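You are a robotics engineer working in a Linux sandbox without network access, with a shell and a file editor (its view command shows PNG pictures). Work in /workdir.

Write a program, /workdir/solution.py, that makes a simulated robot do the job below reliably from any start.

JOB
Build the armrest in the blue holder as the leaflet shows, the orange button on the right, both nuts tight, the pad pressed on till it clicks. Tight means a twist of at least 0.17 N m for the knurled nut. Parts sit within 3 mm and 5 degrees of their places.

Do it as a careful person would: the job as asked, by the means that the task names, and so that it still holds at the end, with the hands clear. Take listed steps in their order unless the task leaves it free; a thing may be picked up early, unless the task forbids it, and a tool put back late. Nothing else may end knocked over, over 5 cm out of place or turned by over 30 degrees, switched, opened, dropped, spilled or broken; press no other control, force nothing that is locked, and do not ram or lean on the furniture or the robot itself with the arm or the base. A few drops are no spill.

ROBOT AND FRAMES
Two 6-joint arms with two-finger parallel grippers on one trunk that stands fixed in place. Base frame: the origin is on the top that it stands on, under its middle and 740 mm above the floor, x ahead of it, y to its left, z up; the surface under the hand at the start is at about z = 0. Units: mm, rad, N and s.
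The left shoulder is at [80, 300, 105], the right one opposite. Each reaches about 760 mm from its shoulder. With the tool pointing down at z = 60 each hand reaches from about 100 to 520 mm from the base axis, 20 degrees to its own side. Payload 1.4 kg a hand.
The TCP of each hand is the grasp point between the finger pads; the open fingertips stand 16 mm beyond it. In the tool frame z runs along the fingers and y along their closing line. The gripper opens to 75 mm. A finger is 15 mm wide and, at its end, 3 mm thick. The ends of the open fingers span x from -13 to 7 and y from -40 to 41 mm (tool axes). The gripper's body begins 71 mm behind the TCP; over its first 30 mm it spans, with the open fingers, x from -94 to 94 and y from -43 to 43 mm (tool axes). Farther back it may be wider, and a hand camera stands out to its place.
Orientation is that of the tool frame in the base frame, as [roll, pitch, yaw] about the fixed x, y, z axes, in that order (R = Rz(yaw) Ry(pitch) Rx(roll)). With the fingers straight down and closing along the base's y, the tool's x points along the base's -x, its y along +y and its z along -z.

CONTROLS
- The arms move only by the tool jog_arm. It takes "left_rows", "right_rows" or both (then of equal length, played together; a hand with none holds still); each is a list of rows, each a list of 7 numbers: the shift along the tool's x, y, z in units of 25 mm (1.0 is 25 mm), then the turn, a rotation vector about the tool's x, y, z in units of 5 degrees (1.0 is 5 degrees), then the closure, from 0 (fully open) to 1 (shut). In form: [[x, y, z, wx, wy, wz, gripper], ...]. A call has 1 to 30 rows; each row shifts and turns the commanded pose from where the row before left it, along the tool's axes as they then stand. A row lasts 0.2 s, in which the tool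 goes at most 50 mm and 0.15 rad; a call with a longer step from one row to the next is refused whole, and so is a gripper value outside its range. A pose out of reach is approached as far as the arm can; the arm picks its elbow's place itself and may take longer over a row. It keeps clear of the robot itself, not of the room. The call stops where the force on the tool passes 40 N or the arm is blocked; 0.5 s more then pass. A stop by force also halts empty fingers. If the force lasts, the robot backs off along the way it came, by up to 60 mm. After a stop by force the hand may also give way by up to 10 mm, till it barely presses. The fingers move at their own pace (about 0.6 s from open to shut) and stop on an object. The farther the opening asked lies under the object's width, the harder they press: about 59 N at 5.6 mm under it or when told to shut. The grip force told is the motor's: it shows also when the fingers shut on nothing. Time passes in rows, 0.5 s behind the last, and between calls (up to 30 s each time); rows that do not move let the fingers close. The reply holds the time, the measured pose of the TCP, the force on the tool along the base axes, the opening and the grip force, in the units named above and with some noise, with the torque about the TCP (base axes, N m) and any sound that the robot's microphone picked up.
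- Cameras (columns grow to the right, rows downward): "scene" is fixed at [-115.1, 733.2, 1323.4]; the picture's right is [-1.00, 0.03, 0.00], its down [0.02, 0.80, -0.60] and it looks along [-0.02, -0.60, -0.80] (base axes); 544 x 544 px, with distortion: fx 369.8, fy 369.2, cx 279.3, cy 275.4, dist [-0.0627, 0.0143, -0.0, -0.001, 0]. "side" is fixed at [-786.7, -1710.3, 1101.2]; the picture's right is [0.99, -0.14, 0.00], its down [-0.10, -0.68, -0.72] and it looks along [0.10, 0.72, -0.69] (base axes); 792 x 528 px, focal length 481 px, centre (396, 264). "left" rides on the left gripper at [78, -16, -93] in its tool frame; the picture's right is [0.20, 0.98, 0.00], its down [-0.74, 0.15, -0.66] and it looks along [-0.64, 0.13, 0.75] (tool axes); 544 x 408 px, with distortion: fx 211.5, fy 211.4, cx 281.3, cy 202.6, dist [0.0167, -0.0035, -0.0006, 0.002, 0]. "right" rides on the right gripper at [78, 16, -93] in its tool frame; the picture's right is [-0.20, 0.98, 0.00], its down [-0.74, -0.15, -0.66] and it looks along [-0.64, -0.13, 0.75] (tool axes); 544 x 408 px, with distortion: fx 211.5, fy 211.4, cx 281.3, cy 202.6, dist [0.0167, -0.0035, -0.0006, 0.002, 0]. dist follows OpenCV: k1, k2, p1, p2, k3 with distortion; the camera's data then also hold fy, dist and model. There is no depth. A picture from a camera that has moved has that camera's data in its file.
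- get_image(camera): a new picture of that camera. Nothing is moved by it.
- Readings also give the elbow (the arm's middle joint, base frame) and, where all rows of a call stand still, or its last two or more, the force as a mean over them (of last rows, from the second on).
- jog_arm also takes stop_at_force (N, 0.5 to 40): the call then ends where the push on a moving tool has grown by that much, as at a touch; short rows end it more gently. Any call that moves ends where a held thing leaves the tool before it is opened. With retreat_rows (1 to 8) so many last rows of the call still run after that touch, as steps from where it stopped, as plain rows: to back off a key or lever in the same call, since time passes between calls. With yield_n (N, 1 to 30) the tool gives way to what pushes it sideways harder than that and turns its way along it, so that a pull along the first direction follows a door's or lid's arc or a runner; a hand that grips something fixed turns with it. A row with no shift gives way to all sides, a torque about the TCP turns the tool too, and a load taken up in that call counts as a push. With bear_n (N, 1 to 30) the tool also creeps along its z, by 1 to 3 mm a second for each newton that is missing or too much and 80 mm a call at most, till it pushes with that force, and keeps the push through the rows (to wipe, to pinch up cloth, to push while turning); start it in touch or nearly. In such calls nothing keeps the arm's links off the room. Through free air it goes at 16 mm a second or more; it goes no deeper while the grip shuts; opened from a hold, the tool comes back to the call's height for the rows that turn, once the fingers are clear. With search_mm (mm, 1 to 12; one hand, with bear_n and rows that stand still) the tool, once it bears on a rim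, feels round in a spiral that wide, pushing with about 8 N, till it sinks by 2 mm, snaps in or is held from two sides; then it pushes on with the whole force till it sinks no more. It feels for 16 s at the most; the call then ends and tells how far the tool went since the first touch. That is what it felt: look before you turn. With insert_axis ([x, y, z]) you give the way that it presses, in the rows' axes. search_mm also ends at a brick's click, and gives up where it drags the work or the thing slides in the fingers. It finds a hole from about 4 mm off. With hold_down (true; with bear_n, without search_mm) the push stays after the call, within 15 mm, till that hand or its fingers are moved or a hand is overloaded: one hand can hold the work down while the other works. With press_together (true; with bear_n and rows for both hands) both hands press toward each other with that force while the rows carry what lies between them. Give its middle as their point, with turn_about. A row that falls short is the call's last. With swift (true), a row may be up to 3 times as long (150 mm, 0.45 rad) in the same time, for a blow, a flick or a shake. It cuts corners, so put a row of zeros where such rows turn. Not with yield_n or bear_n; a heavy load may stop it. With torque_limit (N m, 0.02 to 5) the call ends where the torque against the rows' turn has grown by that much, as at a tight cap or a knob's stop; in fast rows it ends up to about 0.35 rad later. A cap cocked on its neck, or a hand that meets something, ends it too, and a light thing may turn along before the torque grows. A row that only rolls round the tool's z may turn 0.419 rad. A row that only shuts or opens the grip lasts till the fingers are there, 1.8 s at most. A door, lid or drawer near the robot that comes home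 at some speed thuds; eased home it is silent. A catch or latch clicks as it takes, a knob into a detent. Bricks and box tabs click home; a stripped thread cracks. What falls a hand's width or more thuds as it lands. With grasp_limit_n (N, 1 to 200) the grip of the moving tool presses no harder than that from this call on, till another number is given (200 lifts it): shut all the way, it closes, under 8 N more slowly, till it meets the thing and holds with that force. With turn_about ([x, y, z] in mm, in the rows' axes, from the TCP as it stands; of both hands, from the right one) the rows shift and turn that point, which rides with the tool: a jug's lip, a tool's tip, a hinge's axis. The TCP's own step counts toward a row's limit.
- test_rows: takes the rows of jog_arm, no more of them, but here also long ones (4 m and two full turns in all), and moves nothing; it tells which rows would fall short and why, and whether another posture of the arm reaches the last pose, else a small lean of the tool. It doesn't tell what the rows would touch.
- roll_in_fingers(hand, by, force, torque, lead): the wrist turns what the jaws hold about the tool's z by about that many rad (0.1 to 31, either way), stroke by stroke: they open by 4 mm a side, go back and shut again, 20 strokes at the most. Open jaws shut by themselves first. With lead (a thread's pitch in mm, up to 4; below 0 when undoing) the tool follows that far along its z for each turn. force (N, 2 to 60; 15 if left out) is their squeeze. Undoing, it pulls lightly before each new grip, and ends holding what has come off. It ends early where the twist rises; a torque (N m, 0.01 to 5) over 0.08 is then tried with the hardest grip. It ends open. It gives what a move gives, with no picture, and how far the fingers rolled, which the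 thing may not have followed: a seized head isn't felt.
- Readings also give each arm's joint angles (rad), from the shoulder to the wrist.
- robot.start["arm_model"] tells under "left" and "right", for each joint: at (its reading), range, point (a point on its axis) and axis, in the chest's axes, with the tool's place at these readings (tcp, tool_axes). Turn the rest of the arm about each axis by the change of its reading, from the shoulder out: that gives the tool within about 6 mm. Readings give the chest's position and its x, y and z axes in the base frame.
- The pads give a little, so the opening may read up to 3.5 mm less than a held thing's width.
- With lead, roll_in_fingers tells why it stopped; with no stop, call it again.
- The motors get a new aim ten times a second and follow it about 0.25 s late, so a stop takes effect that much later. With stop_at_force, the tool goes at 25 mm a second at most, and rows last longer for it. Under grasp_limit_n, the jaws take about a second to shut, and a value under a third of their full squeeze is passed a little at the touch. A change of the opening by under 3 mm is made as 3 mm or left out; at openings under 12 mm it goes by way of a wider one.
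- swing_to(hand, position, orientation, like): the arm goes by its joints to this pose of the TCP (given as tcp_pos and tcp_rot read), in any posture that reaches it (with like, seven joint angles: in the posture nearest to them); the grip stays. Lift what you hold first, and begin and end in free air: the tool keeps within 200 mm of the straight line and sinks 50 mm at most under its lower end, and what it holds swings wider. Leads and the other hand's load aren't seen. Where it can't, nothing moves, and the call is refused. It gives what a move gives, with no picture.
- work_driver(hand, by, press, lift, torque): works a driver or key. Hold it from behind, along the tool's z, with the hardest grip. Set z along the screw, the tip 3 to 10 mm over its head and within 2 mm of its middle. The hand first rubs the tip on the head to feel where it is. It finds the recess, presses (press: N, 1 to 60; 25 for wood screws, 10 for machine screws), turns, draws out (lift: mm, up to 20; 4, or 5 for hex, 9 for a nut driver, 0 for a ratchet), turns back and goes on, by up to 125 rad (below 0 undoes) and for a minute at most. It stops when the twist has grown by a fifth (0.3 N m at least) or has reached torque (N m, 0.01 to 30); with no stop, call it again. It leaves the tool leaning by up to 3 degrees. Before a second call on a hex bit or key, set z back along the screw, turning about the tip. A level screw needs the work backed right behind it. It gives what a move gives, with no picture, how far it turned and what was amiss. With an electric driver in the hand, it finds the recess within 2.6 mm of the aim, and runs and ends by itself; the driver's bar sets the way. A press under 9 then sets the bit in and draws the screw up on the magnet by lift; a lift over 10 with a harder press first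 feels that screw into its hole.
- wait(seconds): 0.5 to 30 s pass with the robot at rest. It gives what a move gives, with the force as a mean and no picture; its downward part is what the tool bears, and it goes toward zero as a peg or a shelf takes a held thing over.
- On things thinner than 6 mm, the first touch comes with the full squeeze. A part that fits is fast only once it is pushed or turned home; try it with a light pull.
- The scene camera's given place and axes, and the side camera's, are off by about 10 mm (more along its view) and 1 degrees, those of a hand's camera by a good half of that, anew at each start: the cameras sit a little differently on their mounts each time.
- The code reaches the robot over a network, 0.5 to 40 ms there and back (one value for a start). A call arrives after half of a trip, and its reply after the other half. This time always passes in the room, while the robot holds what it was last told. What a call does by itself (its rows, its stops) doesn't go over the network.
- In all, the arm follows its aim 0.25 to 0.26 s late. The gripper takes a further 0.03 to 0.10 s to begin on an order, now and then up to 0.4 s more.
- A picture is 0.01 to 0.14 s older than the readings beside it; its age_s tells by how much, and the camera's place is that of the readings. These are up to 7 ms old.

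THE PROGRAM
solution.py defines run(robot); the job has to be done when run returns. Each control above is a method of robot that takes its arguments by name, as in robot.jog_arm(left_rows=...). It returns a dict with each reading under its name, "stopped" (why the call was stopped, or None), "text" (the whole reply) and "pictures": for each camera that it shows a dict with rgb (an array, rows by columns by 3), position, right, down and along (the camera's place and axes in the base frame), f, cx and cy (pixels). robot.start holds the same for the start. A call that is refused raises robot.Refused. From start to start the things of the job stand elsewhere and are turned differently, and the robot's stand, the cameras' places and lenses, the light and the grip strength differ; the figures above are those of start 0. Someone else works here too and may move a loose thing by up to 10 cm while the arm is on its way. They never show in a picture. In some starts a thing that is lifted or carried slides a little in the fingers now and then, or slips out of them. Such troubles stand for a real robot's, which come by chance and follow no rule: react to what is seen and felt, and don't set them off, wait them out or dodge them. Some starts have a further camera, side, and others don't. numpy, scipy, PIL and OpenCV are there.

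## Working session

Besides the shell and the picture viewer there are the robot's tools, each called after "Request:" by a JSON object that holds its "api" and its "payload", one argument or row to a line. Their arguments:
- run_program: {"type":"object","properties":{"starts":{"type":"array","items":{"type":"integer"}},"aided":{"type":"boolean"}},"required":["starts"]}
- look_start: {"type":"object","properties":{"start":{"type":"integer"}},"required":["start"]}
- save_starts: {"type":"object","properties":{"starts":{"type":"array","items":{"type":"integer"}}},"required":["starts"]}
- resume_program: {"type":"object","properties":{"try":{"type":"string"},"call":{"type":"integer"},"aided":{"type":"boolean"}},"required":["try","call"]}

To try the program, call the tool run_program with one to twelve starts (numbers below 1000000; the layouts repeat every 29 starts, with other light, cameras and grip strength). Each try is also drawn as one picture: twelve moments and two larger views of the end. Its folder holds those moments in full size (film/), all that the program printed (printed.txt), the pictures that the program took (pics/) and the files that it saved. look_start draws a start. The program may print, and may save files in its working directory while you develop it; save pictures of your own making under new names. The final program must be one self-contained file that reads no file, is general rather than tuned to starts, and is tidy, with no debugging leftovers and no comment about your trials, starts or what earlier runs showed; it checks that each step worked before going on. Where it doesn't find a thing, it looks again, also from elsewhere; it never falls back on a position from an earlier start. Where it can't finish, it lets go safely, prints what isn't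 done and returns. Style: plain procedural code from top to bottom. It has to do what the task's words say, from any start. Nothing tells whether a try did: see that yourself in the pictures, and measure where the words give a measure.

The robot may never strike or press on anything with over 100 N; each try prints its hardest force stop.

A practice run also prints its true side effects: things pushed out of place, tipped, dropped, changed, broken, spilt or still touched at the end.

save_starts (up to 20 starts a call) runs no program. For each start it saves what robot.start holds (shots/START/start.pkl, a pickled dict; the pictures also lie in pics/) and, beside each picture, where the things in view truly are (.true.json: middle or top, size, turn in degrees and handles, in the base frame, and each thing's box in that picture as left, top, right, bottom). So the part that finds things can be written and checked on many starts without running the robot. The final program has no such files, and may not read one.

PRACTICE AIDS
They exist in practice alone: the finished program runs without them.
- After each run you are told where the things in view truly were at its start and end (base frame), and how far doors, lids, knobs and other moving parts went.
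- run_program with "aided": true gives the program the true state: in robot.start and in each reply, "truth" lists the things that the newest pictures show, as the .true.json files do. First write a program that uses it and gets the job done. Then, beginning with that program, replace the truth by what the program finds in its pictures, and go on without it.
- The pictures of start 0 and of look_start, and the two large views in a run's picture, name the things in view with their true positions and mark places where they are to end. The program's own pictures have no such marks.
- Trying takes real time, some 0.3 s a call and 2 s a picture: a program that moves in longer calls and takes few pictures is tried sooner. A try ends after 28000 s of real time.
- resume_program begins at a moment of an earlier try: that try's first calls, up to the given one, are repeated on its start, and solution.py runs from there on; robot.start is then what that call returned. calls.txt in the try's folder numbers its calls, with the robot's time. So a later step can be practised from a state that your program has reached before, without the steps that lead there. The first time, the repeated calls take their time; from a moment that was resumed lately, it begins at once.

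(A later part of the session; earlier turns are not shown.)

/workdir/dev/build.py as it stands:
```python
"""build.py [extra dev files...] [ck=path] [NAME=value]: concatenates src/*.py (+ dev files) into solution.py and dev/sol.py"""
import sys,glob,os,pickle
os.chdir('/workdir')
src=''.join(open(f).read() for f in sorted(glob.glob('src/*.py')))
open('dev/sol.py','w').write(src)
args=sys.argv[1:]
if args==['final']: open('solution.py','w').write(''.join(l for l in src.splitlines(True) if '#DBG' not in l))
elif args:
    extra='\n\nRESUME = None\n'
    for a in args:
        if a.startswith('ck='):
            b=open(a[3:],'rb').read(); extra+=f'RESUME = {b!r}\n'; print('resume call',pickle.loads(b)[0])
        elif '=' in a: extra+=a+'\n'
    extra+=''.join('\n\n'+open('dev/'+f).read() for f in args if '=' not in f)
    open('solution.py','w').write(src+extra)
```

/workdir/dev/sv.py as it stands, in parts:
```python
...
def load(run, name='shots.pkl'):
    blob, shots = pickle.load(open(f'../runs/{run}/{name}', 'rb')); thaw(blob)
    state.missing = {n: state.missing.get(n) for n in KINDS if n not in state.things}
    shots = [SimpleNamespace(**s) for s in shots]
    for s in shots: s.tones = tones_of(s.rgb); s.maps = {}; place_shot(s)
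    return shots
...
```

```bash
cd /workdir; python dev/build.py final; cp solution.py final_064.py; python -m py_compile solution.py; awk 'length>120' solution.py | wc -l; grep -c "DBG\|open(\|checkpoint\|Spy" solution.py; diff final_062.py solution.py
```

```text
0
0
416c416
<     """The distance of an arm's spheres from the mast, the arms' feet, its own axis and the other arm."""
---
>     """The distance of an arm's spheres from the mast, the foot plates, its own axis and the other arm."""
423d422
<                    room_between(centres[..., :-13, :], radii[:-13] + 10, FIXTURES[HANDS.index(hand)]),
427a427,431
> def room_to_foot(hand, centres, radii):
>     """The distance of the hand's spheres from its own arm's foot, less a generous margin."""
>     return room_between(centres[..., :-13, :], radii[:-13] + 10, FIXTURES[HANDS.index(hand)])
> 
> 
445c449
<                    room_to_unseen(hand, centres, radii)], 0)
---
>                    room_to_foot(hand, centres, radii), room_to_unseen(hand, centres, radii)], 0)
1412c1416,1418
<         room = np.minimum(room[clear], robot_room(hand, q[:, clear], centres[:, clear], radii, PARKED).min(0) / 20)
---
>         foot = room_to_foot(hand, centres[:, clear], radii).min(0)
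>         room = np.min([room[clear], robot_room(hand, q[:, clear], centres[:, clear], radii, PARKED).min(0) / 20,
>                        np.maximum(foot / 20, .35 + foot / 100)], 0)  # as a last resort, that margin is used up
```

Request:
{"api": "run_program", "payload": {
  "starts": [232,233,234,235,236]
}}

```text
start 232: the program ran to its end; ended at 1547 s after 853 calls; force stops 0; side effects: none; picture: runs/064_start232/film.png
truly, at the start (base frame, mm): arm bracket middle [119.0, 5.0, 83.0], turned 143.0 degrees; guide sleeve middle [244.0, 309.0, 20.0], turned -43.0 degrees; arm column middle [459.0, 91.0, 68.0], turned 111.0 degrees; height button middle [197.0, -182.0, 19.0], turned 134.0 degrees; button spring middle [463.0, -51.0, 6.0], turned -73.0 degrees; head cover middle [330.0, -275.0, 13.0], turned -97.0 degrees; knurled nut middle [79.0, -160.0, 6.0], turned -83.0 degrees; knurled nut middle [168.0, -373.0, 6.0], turned 104.0 degrees; arm pad middle [432.0, -257.0, 16.0], turned -85.0 degrees; column stand middle [366.0, 300.0, 16.0], turned -90.0 degrees; fittings board middle [256.0, -230.0, 6.0], turned -90.0 degrees; leaflet middle [612.0, -284.0, 133.0], turned -92.0 degrees
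truly, at the end (base frame, mm): arm bracket middle [334.0, 0.0, 95.0], turned -91.0 degrees; guide sleeve middle [276.0, 0.0, 80.0], turned -90.0 degrees; arm column middle [276.0, 0.0, 168.0], turned -90.0 degrees; head cover middle [276.0, 0.0, 211.0], turned -90.0 degrees; knurled nut middle [276.0, 75.0, 229.0], turned -47.0 degrees; knurled nut middle [275.0, -75.0, 229.0], turned -79.0 degrees; arm pad middle [276.0, 0.0, 233.0], turned -90.0 degrees; fittings board middle [256.0, -230.0, 6.0], turned -90.0 degrees; column stand middle [366.0, 300.0, 16.0], turned -90.0 degrees
Done: the bracket.
Done: the sleeve.
Trying again: the column does not go onto the bracket.
Trying again: the column does not go onto the bracket.
Done: the column.
Trying again: the button is not where it was.
Done: the button.
Done: the spring.
Done: the cover.
Done: the first nut.
Done: the second nut.
Done: the pad.

start 233: the program ran to its end; ended at 1382 s after 762 calls; force stops 0; side effects: none; picture: runs/064_start233/film.png
truly, at the start (base frame, mm): arm bracket middle [228.0, 346.0, 83.0], turned 124.0 degrees; guide sleeve middle [259.0, 172.0, 20.0], turned 137.0 degrees; arm column middle [442.0, 8.0, 68.0], turned -101.0 degrees; height button middle [282.0, -87.0, 19.0], turned -18.0 degrees; head cover middle [345.0, -235.0, 13.0], turned -100.0 degrees; knurled nut middle [165.0, -157.0, 6.0], turned -122.0 degrees; knurled nut middle [165.0, -273.0, 6.0], turned -65.0 degrees; arm pad middle [449.0, -210.0, 16.0], turned -95.0 degrees; column stand middle [366.0, 300.0, 16.0], turned -90.0 degrees; fittings board middle [256.0, -230.0, 6.0], turned -90.0 degrees; leaflet middle [607.0, -246.0, 133.0], turned -91.0 degrees
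truly, at the end (base frame, mm): arm bracket middle [335.0, 0.0, 95.0], turned -91.0 degrees; guide sleeve middle [276.0, 0.0, 80.0], turned 89.0 degrees; arm column middle [276.0, 1.0, 168.0], turned -91.0 degrees; height button middle [275.0, -46.0, 198.0], turned -64.0 degrees; head cover middle [276.0, 0.0, 211.0], turned -92.0 degrees; knurled nut middle [278.0, 76.0, 229.0], turned -95.0 degrees; knurled nut middle [275.0, -74.0, 229.0], turned 42.0 degrees; arm pad middle [276.0, 0.0, 233.0], turned -92.0 degrees; column stand middle [366.0, 300.0, 16.0], turned -90.0 degrees; fittings board middle [256.0, -230.0, 6.0], turned -90.0 degrees
Done: the bracket.
Done: the sleeve.
Done: the column.
Done: the button.
Done: the spring.
Done: the cover.
Done: the first nut.
Done: the second nut.
Done: the pad.

start 234: the program ran to its end; ended at 1474 s after 808 calls; force stops 0; side effects: ar spring on the floor; picture: runs/064_start234/film.png
truly, at the start (base frame, mm): arm bracket middle [142.0, 99.0, 83.0], turned 84.0 degrees; guide sleeve middle [214.0, -6.0, 20.0], turned -132.0 degrees; arm column middle [227.0, 330.0, 18.0], turned -83.0 degrees; height button middle [346.0, -211.0, 19.0], turned -42.0 degrees; head cover middle [432.0, 52.0, 13.0], turned 74.0 degrees; knurled nut middle [228.0, -411.0, 6.0], turned -46.0 degrees; knurled nut middle [190.0, -309.0, 14.0], turned -164.0 degrees; arm pad middle [412.0, -389.0, 16.0], turned -96.0 degrees; column stand middle [346.0, 246.0, 16.0], turned -52.0 degrees; leaflet middle [592.0, -404.0, 133.0], turned -94.0 degrees; fittings board middle [202.0, -211.0, 6.0], turned -90.0 degrees
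truly, at the end (base frame, mm): arm bracket middle [335.0, -100.0, 95.0], turned -90.0 degrees; guide sleeve middle [276.0, -99.0, 80.0], turned -90.0 degrees; arm column middle [277.0, -100.0, 168.0], turned -91.0 degrees; height button middle [275.0, -146.0, 198.0], turned -46.0 degrees; head cover middle [432.0, 52.0, 13.0], turned 74.0 degrees; knurled nut middle [228.0, -411.0, 6.0], turned -46.0 degrees; knurled nut middle [190.0, -309.0, 14.0], turned -164.0 degrees; arm pad middle [412.0, -389.0, 16.0], turned -96.0 degrees; fittings board middle [202.0, -211.0, 6.0], turned -90.0 degrees; column stand middle [346.0, 246.0, 16.0], turned -52.0 degrees
Done: the bracket.
Done: the sleeve.
Done: the column.
Done: the button.
Trying again: the spring is not between the fingers.
Trying again: the spring is not where it was.
Trying again: the spring is not where it was.
Stopped because the spring is nowhere to be seen. Not done: spring, cover, first nut, second nut, pad.

start 235: the program ran to its end; ended at 1756 s after 1045 calls; force stops 0; side effects: none; picture: runs/064_start235/film.png
truly, at the start (base frame, mm): arm bracket middle [495.0, 296.0, 83.0], turned 73.0 degrees; guide sleeve middle [301.0, 334.0, 20.0], turned 15.0 degrees; arm column middle [192.0, 390.0, 68.0], turned 94.0 degrees; height button middle [168.0, 136.0, 19.0], turned -43.0 degrees; head cover middle [338.0, -115.0, 13.0], turned -94.0 degrees; arm pad middle [440.0, -57.0, 16.0], turned -85.0 degrees; column stand middle [366.0, 500.0, 16.0], turned -90.0 degrees; fittings board middle [256.0, -30.0, 6.0], turned -90.0 degrees; leaflet middle [608.0, 24.0, 133.0], turned -91.0 degrees
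truly, at the end (base frame, mm): arm bracket middle [335.0, 200.0, 95.0], turned -91.0 degrees; guide sleeve middle [276.0, 200.0, 80.0], turned 89.0 degrees; arm column middle [276.0, 201.0, 168.0], turned -91.0 degrees; height button middle [275.0, 154.0, 198.0], turned -44.0 degrees; head cover middle [277.0, 201.0, 211.0], turned -91.0 degrees; arm pad middle [277.0, 201.0, 233.0], turned -91.0 degrees; column stand middle [366.0, 500.0, 16.0], turned -90.0 degrees
Done: the bracket.
Done: the sleeve.
Trying again: the column has slipped out of the fingers.
Done: the column.
Done: the button.
Done: the spring.
Trying again: the cover does not go onto the column.
Done: the cover.
Done: the first nut.
Done: the second nut.
Done: the pad.

start 236: the program ran to its end; ended at 1440 s after 804 calls; force stops 0; side effects: none; picture: runs/064_start236/film.png
truly, at the start (base frame, mm): arm bracket middle [195.0, 69.0, 83.0], turned -157.0 degrees; guide sleeve middle [221.0, 286.0, 20.0], turned -147.0 degrees; arm column middle [568.0, 52.0, 68.0], turned 59.0 degrees; height button middle [112.0, -159.0, 19.0], turned 128.0 degrees; button spring middle [432.0, -86.0, 6.0], turned -20.0 degrees; head cover middle [349.0, -266.0, 13.0], turned 87.0 degrees; knurled nut middle [373.0, -139.0, 6.0], turned -45.0 degrees; knurled nut middle [259.0, -371.0, 11.0], turned 15.0 degrees; arm pad middle [437.0, -283.0, 16.0], turned 90.0 degrees; fittings board middle [242.0, -261.0, 6.0], turned -85.0 degrees; leaflet middle [615.0, -390.0, 133.0], turned -90.0 degrees; column stand middle [475.0, 100.0, 16.0], turned -53.0 degrees
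truly, at the end (base frame, mm): arm bracket middle [335.0, -50.0, 95.0], turned -91.0 degrees; guide sleeve middle [276.0, -50.0, 80.0], turned 89.0 degrees; arm column middle [276.0, -49.0, 168.0], turned -91.0 degrees; height button middle [276.0, -96.0, 198.0], turned 174.0 degrees; head cover middle [276.0, -50.0, 211.0], turned 89.0 degrees; knurled nut middle [275.0, -124.0, 229.0], turned -119.0 degrees; knurled nut middle [277.0, 26.0, 229.0], turned 100.0 degrees; arm pad middle [276.0, -50.0, 233.0], turned -91.0 degrees; fittings board middle [242.0, -261.0, 6.0], turned -85.0 degrees
Done: the bracket.
Done: the sleeve.
Trying again: the column does not go onto the bracket.
Done: the column.
Done: the button.
Done: the spring.
Done: the cover.
Done: the first nut.
Done: the second nut.
Done: the pad.
```

```bash
cd /workdir; cmp solution.py final_064.py && echo same; ls runs/064_start234/pics | grep -c png; grep -v "get_image" runs/064_start234/calls.txt | sed -n '150,260p' | awk '{printf "%s:%s ", $1,$2}'; echo; ls runs/064_start234/film; python - <<'EOF'
import cv2,numpy as np,glob,json,os
ims=[]
for s in (232,233,235,236):
    f=cv2.imread(f'runs/064_start{s}/film.png')[600:1000,120:520]
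    f=cv2.resize(f,(520,520)); cv2.putText(f,str(s),(5,20),0,.7,(0,255,255),2); ims.append(f)
cv2.imwrite('view/b.png',np.vstack([np.hstack(ims[:2]),np.hstack(ims[2:])]))
fs=sorted(glob.glob('runs/064_start234/pics/*.png'),key=lambda f:int(os.path.basename(f).split('_')[0]))
out=[]
for f in fs:
    p=json.load(open(f[:-3]+'json'))
    n=int(os.path.basename(f).split('_')[0])
    if 380<n<760 and 'position' in p and p['position'][2]<135: out.append((os.path.basename(f)[:-4],[round(v) for v in p['position']]))
print(out)
EOF
```

```text
same
381
260:470.8 262:479.0 263:480.7 265:483.7 267:485.4 270:486.6 273:488.4 276:489.6 279:491.1 282:492.4 285:494.2 288:495.8 291:497.0 292:497.9 293:499.7 296:505.1 297:511.7 299:513.2 301:518.3 303:528.3 305:530.0 307:531.4 308:532.3 309:534.2 311:540.2 313:541.8 315:548.5 317:550.3 320:551.5 323:553.4 326:555.0 329:556.3 330:557.2 331:558.9 334:565.5 335:570.3 337:577.0 339:579.0 341:594.2 342:599.5 344:601.4 346:602.9 347:603.8 348:605.7 350:611.2 352:612.8 354:617.3 356:619.7 359:622.0 362:624.0 365:625.4 368:627.2 371:628.8 374:630.6 377:632.6 380:634.6 383:636.5 386:638.1 389:640.0 392:642.2 395:643.8 398:645.3 401:646.8 404:648.2 407:649.4 408:650.4 409:652.1 412:658.3 413:663.0 415:667.7 417:673.2 419:677.2 420:684.4 421:685.7 423:688.1 425:694.1 427:696.7 429:700.2 431:702.0 433:708.0 434:712.0 436:714.1 438:718.8 440:723.4 442:728.1 444:730.1 446:737.9 447:743.8 449:745.7 451:747.1 452:748.2 453:749.3 454:750.3 455:751.5 456:753.0 457:758.9 458:762.2 460:764.4 462:769.4 464:779.4 465:785.2 467:787.0 469:788.4 470:789.4 471:791.3 473:793.9 475:795.4 477:799.8 479:801.6 482:803.0 485:805.2 
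00_0s.png
01_39s.png
02_78s.png
03_173s.png
04_248s.png
05_353s.png
06_487s.png
07_673s.png
08_885s.png
09_1090s.png
10_1281s.png
11_1474s.png
[('381_right', [312, 30, 111]), ('384_left', [332, 108, 70]), ('387_left', [336, 91, 46]), ('391_left', [337, 84, 74]), ('606_left', [128, -63, 121]), ('610_left', [170, 47, 105]), ('612_left', [227, -59, 122]), ('633_left', [104, -156, 133]), ('635_left', [88, -82, 68]), ('637_left', [91, -131, 68]), ('642_left', [292, -2, 61]), ('644_left', [260, -10, 81]), ('657_right', [75, -76, 85]), ('659_right', [93, -134, 117]), ('663_right', [261, -364, 113]), ('714_left', [34, 489, 130]), ('716_left', [-36, 533, 104]), ('718_left', [93, 592, 125]), ('724_left', [189, 473, 132]), ('730_left', [94, 624, 104]), ('733_left', [233, 599, 123]), ('736_left', [231, 656, 123]), ('750_left', [40, 468, 111]), ('754_left', [153, 445, 124]), ('756_left', [220, 451, 103])]
```

View /workdir/view/b.png

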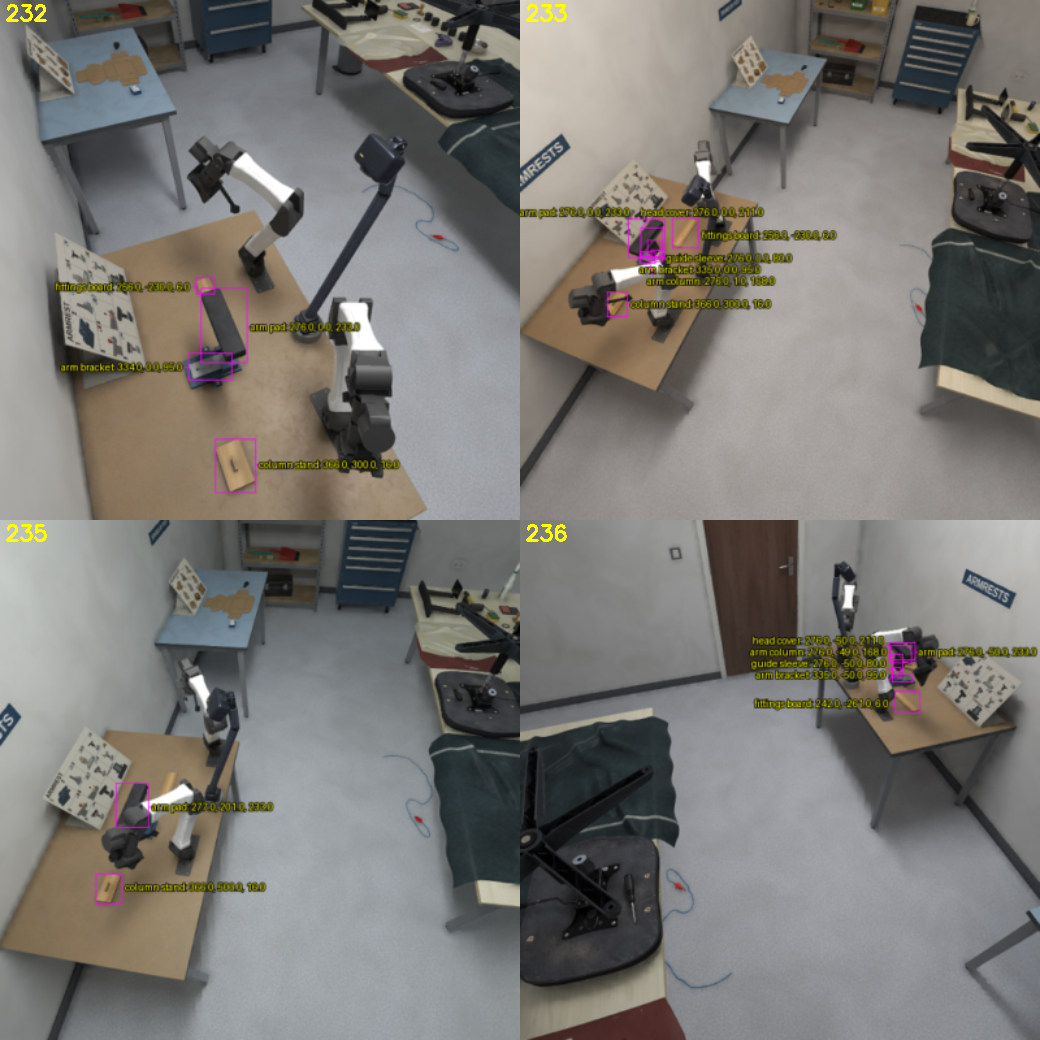

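```bash
cd /workdir; python - <<'EOF'
import cv2,numpy as np,glob,os
fs=sorted(glob.glob('runs/064_start234/pics/*.png'),key=lambda f:int(os.path.basename(f).split('_')[0]))
N=lambda f:int(os.path.basename(f).split('_')[0])
sel=[f for f in fs if 588<=N(f)<=664]
print([N(f) for f in sel])
sel=[f for f in sel if N(f) in (602,604,606,610,612,631,633,635,637,642,644,657)] if len(sel)>12 else sel
ims=[]
for f in sel[:12]:
    im=cv2.resize(cv2.imread(f),(480,360)); cv2.putText(im,os.path.basename(f)[:-4],(5,20),0,.7,(0,255,255),2); ims.append(im)
while len(ims)%4: ims.append(ims[0]*0)
cv2.imwrite('view/a.png',np.vstack([np.hstack(ims[i:i+4]) for i in range(0,len(ims),4)]))
EOF
```

```text
[588, 590, 592, 596, 598, 600, 603, 606, 608, 610, 612, 617, 619, 621, 623, 625, 628, 631, 633, 635, 637, 639, 642, 644, 648, 650, 652, 655, 657, 659, 661, 663]
```

View /workdir/view/a.png

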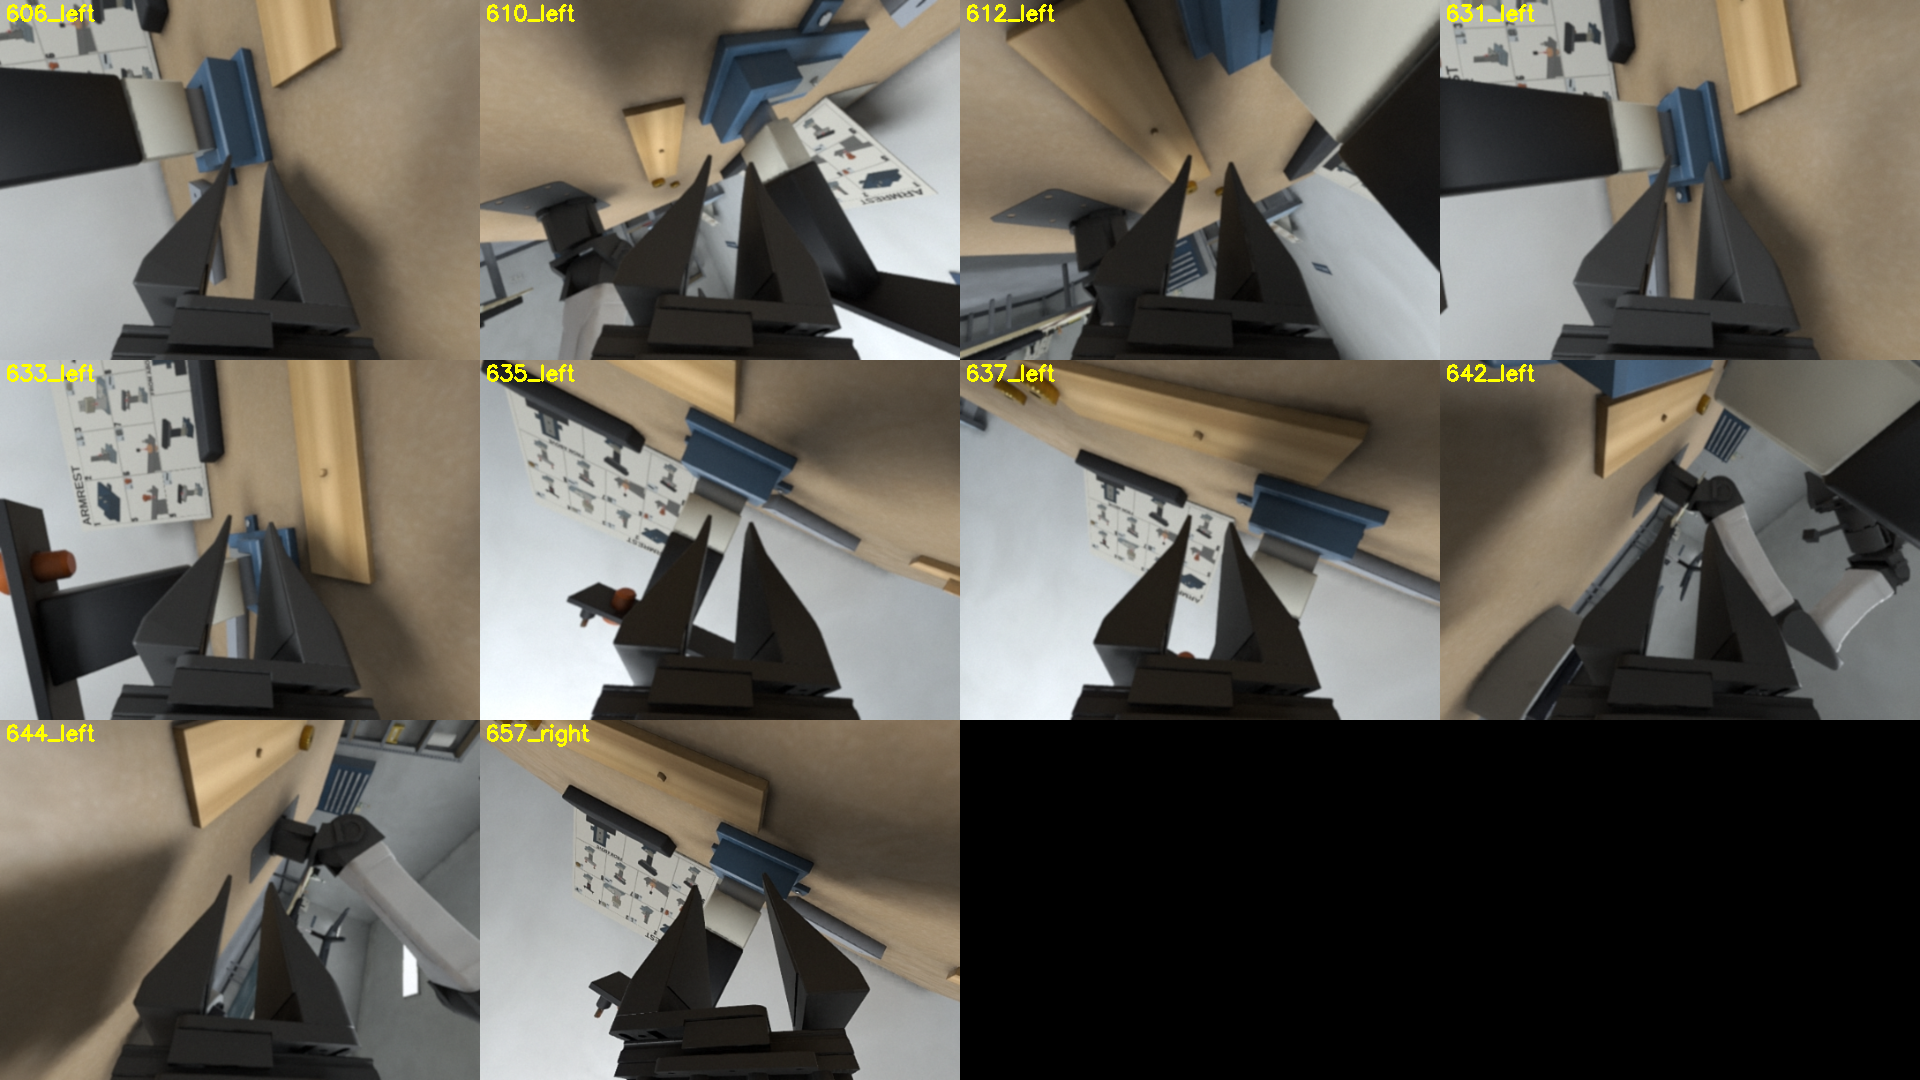

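```bash
cd /workdir; python - <<'EOF'
import cv2,numpy as np,glob,os,json
fs=sorted(glob.glob('runs/064_start234/pics/*.png'),key=lambda f:int(os.path.basename(f).split('_')[0]))
N=lambda f:int(os.path.basename(f).split('_')[0])
sel=[f for f in fs if 500<=N(f)<=592]
print([(N(f),[round(v) for v in json.load(open(f[:-3]+'json'))['position']]) for f in sel])
sel=sel[-24:]
ims=[]
for f in sel:
    im=cv2.resize(cv2.imread(f)[:300,100:460],(330,275)); cv2.putText(im,os.path.basename(f)[:-4],(5,20),0,.7,(0,255,255),2); ims.append(im)
while len(ims)%6: ims.append(ims[0]*0)
cv2.imwrite('view/a.png',np.vstack([np.hstack(ims[i:i+6]) for i in range(0,len(ims),6)]))
EOF
```

```text
[(505, [252, -164, 341]), (507, [199, -149, 305]), (509, [292, -216, 340]), (512, [235, -6, 265]), (514, [240, -24, 243]), (519, [241, -35, 272]), (521, [178, -68, 274]), (523, [177, -67, 255]), (525, [176, -236, 209]), (527, [177, -69, 247]), (528, [176, -236, 209]), (530, [178, -68, 244]), (531, [176, -236, 208]), (533, [178, -67, 239]), (534, [176, -236, 208]), (536, [178, -71, 236]), (537, [176, -236, 208]), (539, [180, -70, 247]), (540, [176, -236, 208]), (542, [178, -66, 246]), (543, [176, -235, 208]), (545, [178, -63, 242]), (546, [176, -235, 208]), (548, [178, -65, 241]), (549, [176, -235, 208]), (551, [175, -67, 239]), (552, [176, -235, 208]), (554, [177, -66, 249]), (555, [176, -235, 208]), (557, [179, -66, 242]), (558, [176, -235, 208]), (560, [180, -68, 242]), (561, [176, -235, 208]), (563, [180, -71, 233]), (564, [176, -235, 208]), (568, [160, -49, 263]), (569, [175, -235, 207]), (573, [236, -96, 324]), (575, [193, -138, 289]), (577, [290, -218, 312]), (581, [225, -110, 312]), (583, [229, -140, 332]), (586, [297, -41, 276]), (588, [331, -45, 296]), (590, [207, -66, 245]), (592, [187, -142,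 311])]
```

View /workdir/view/a.png

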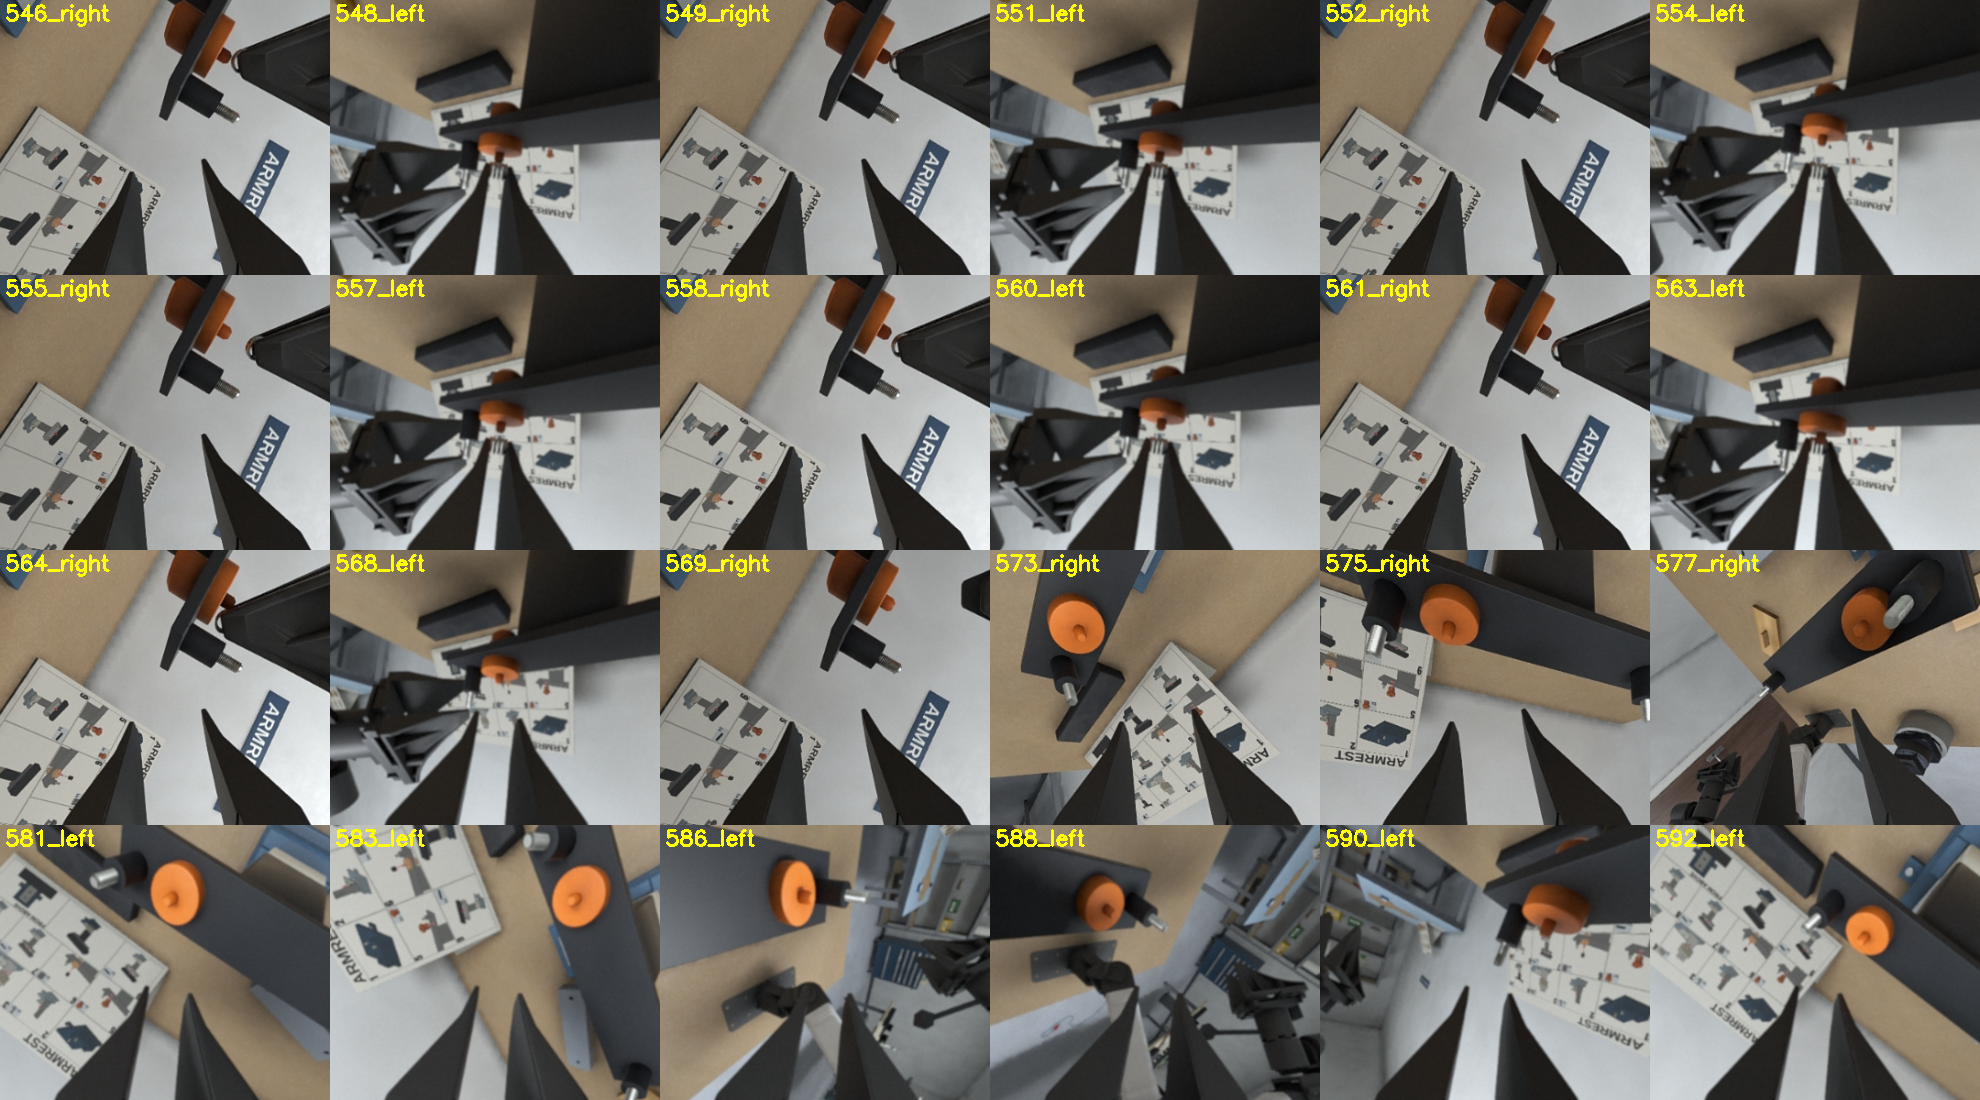

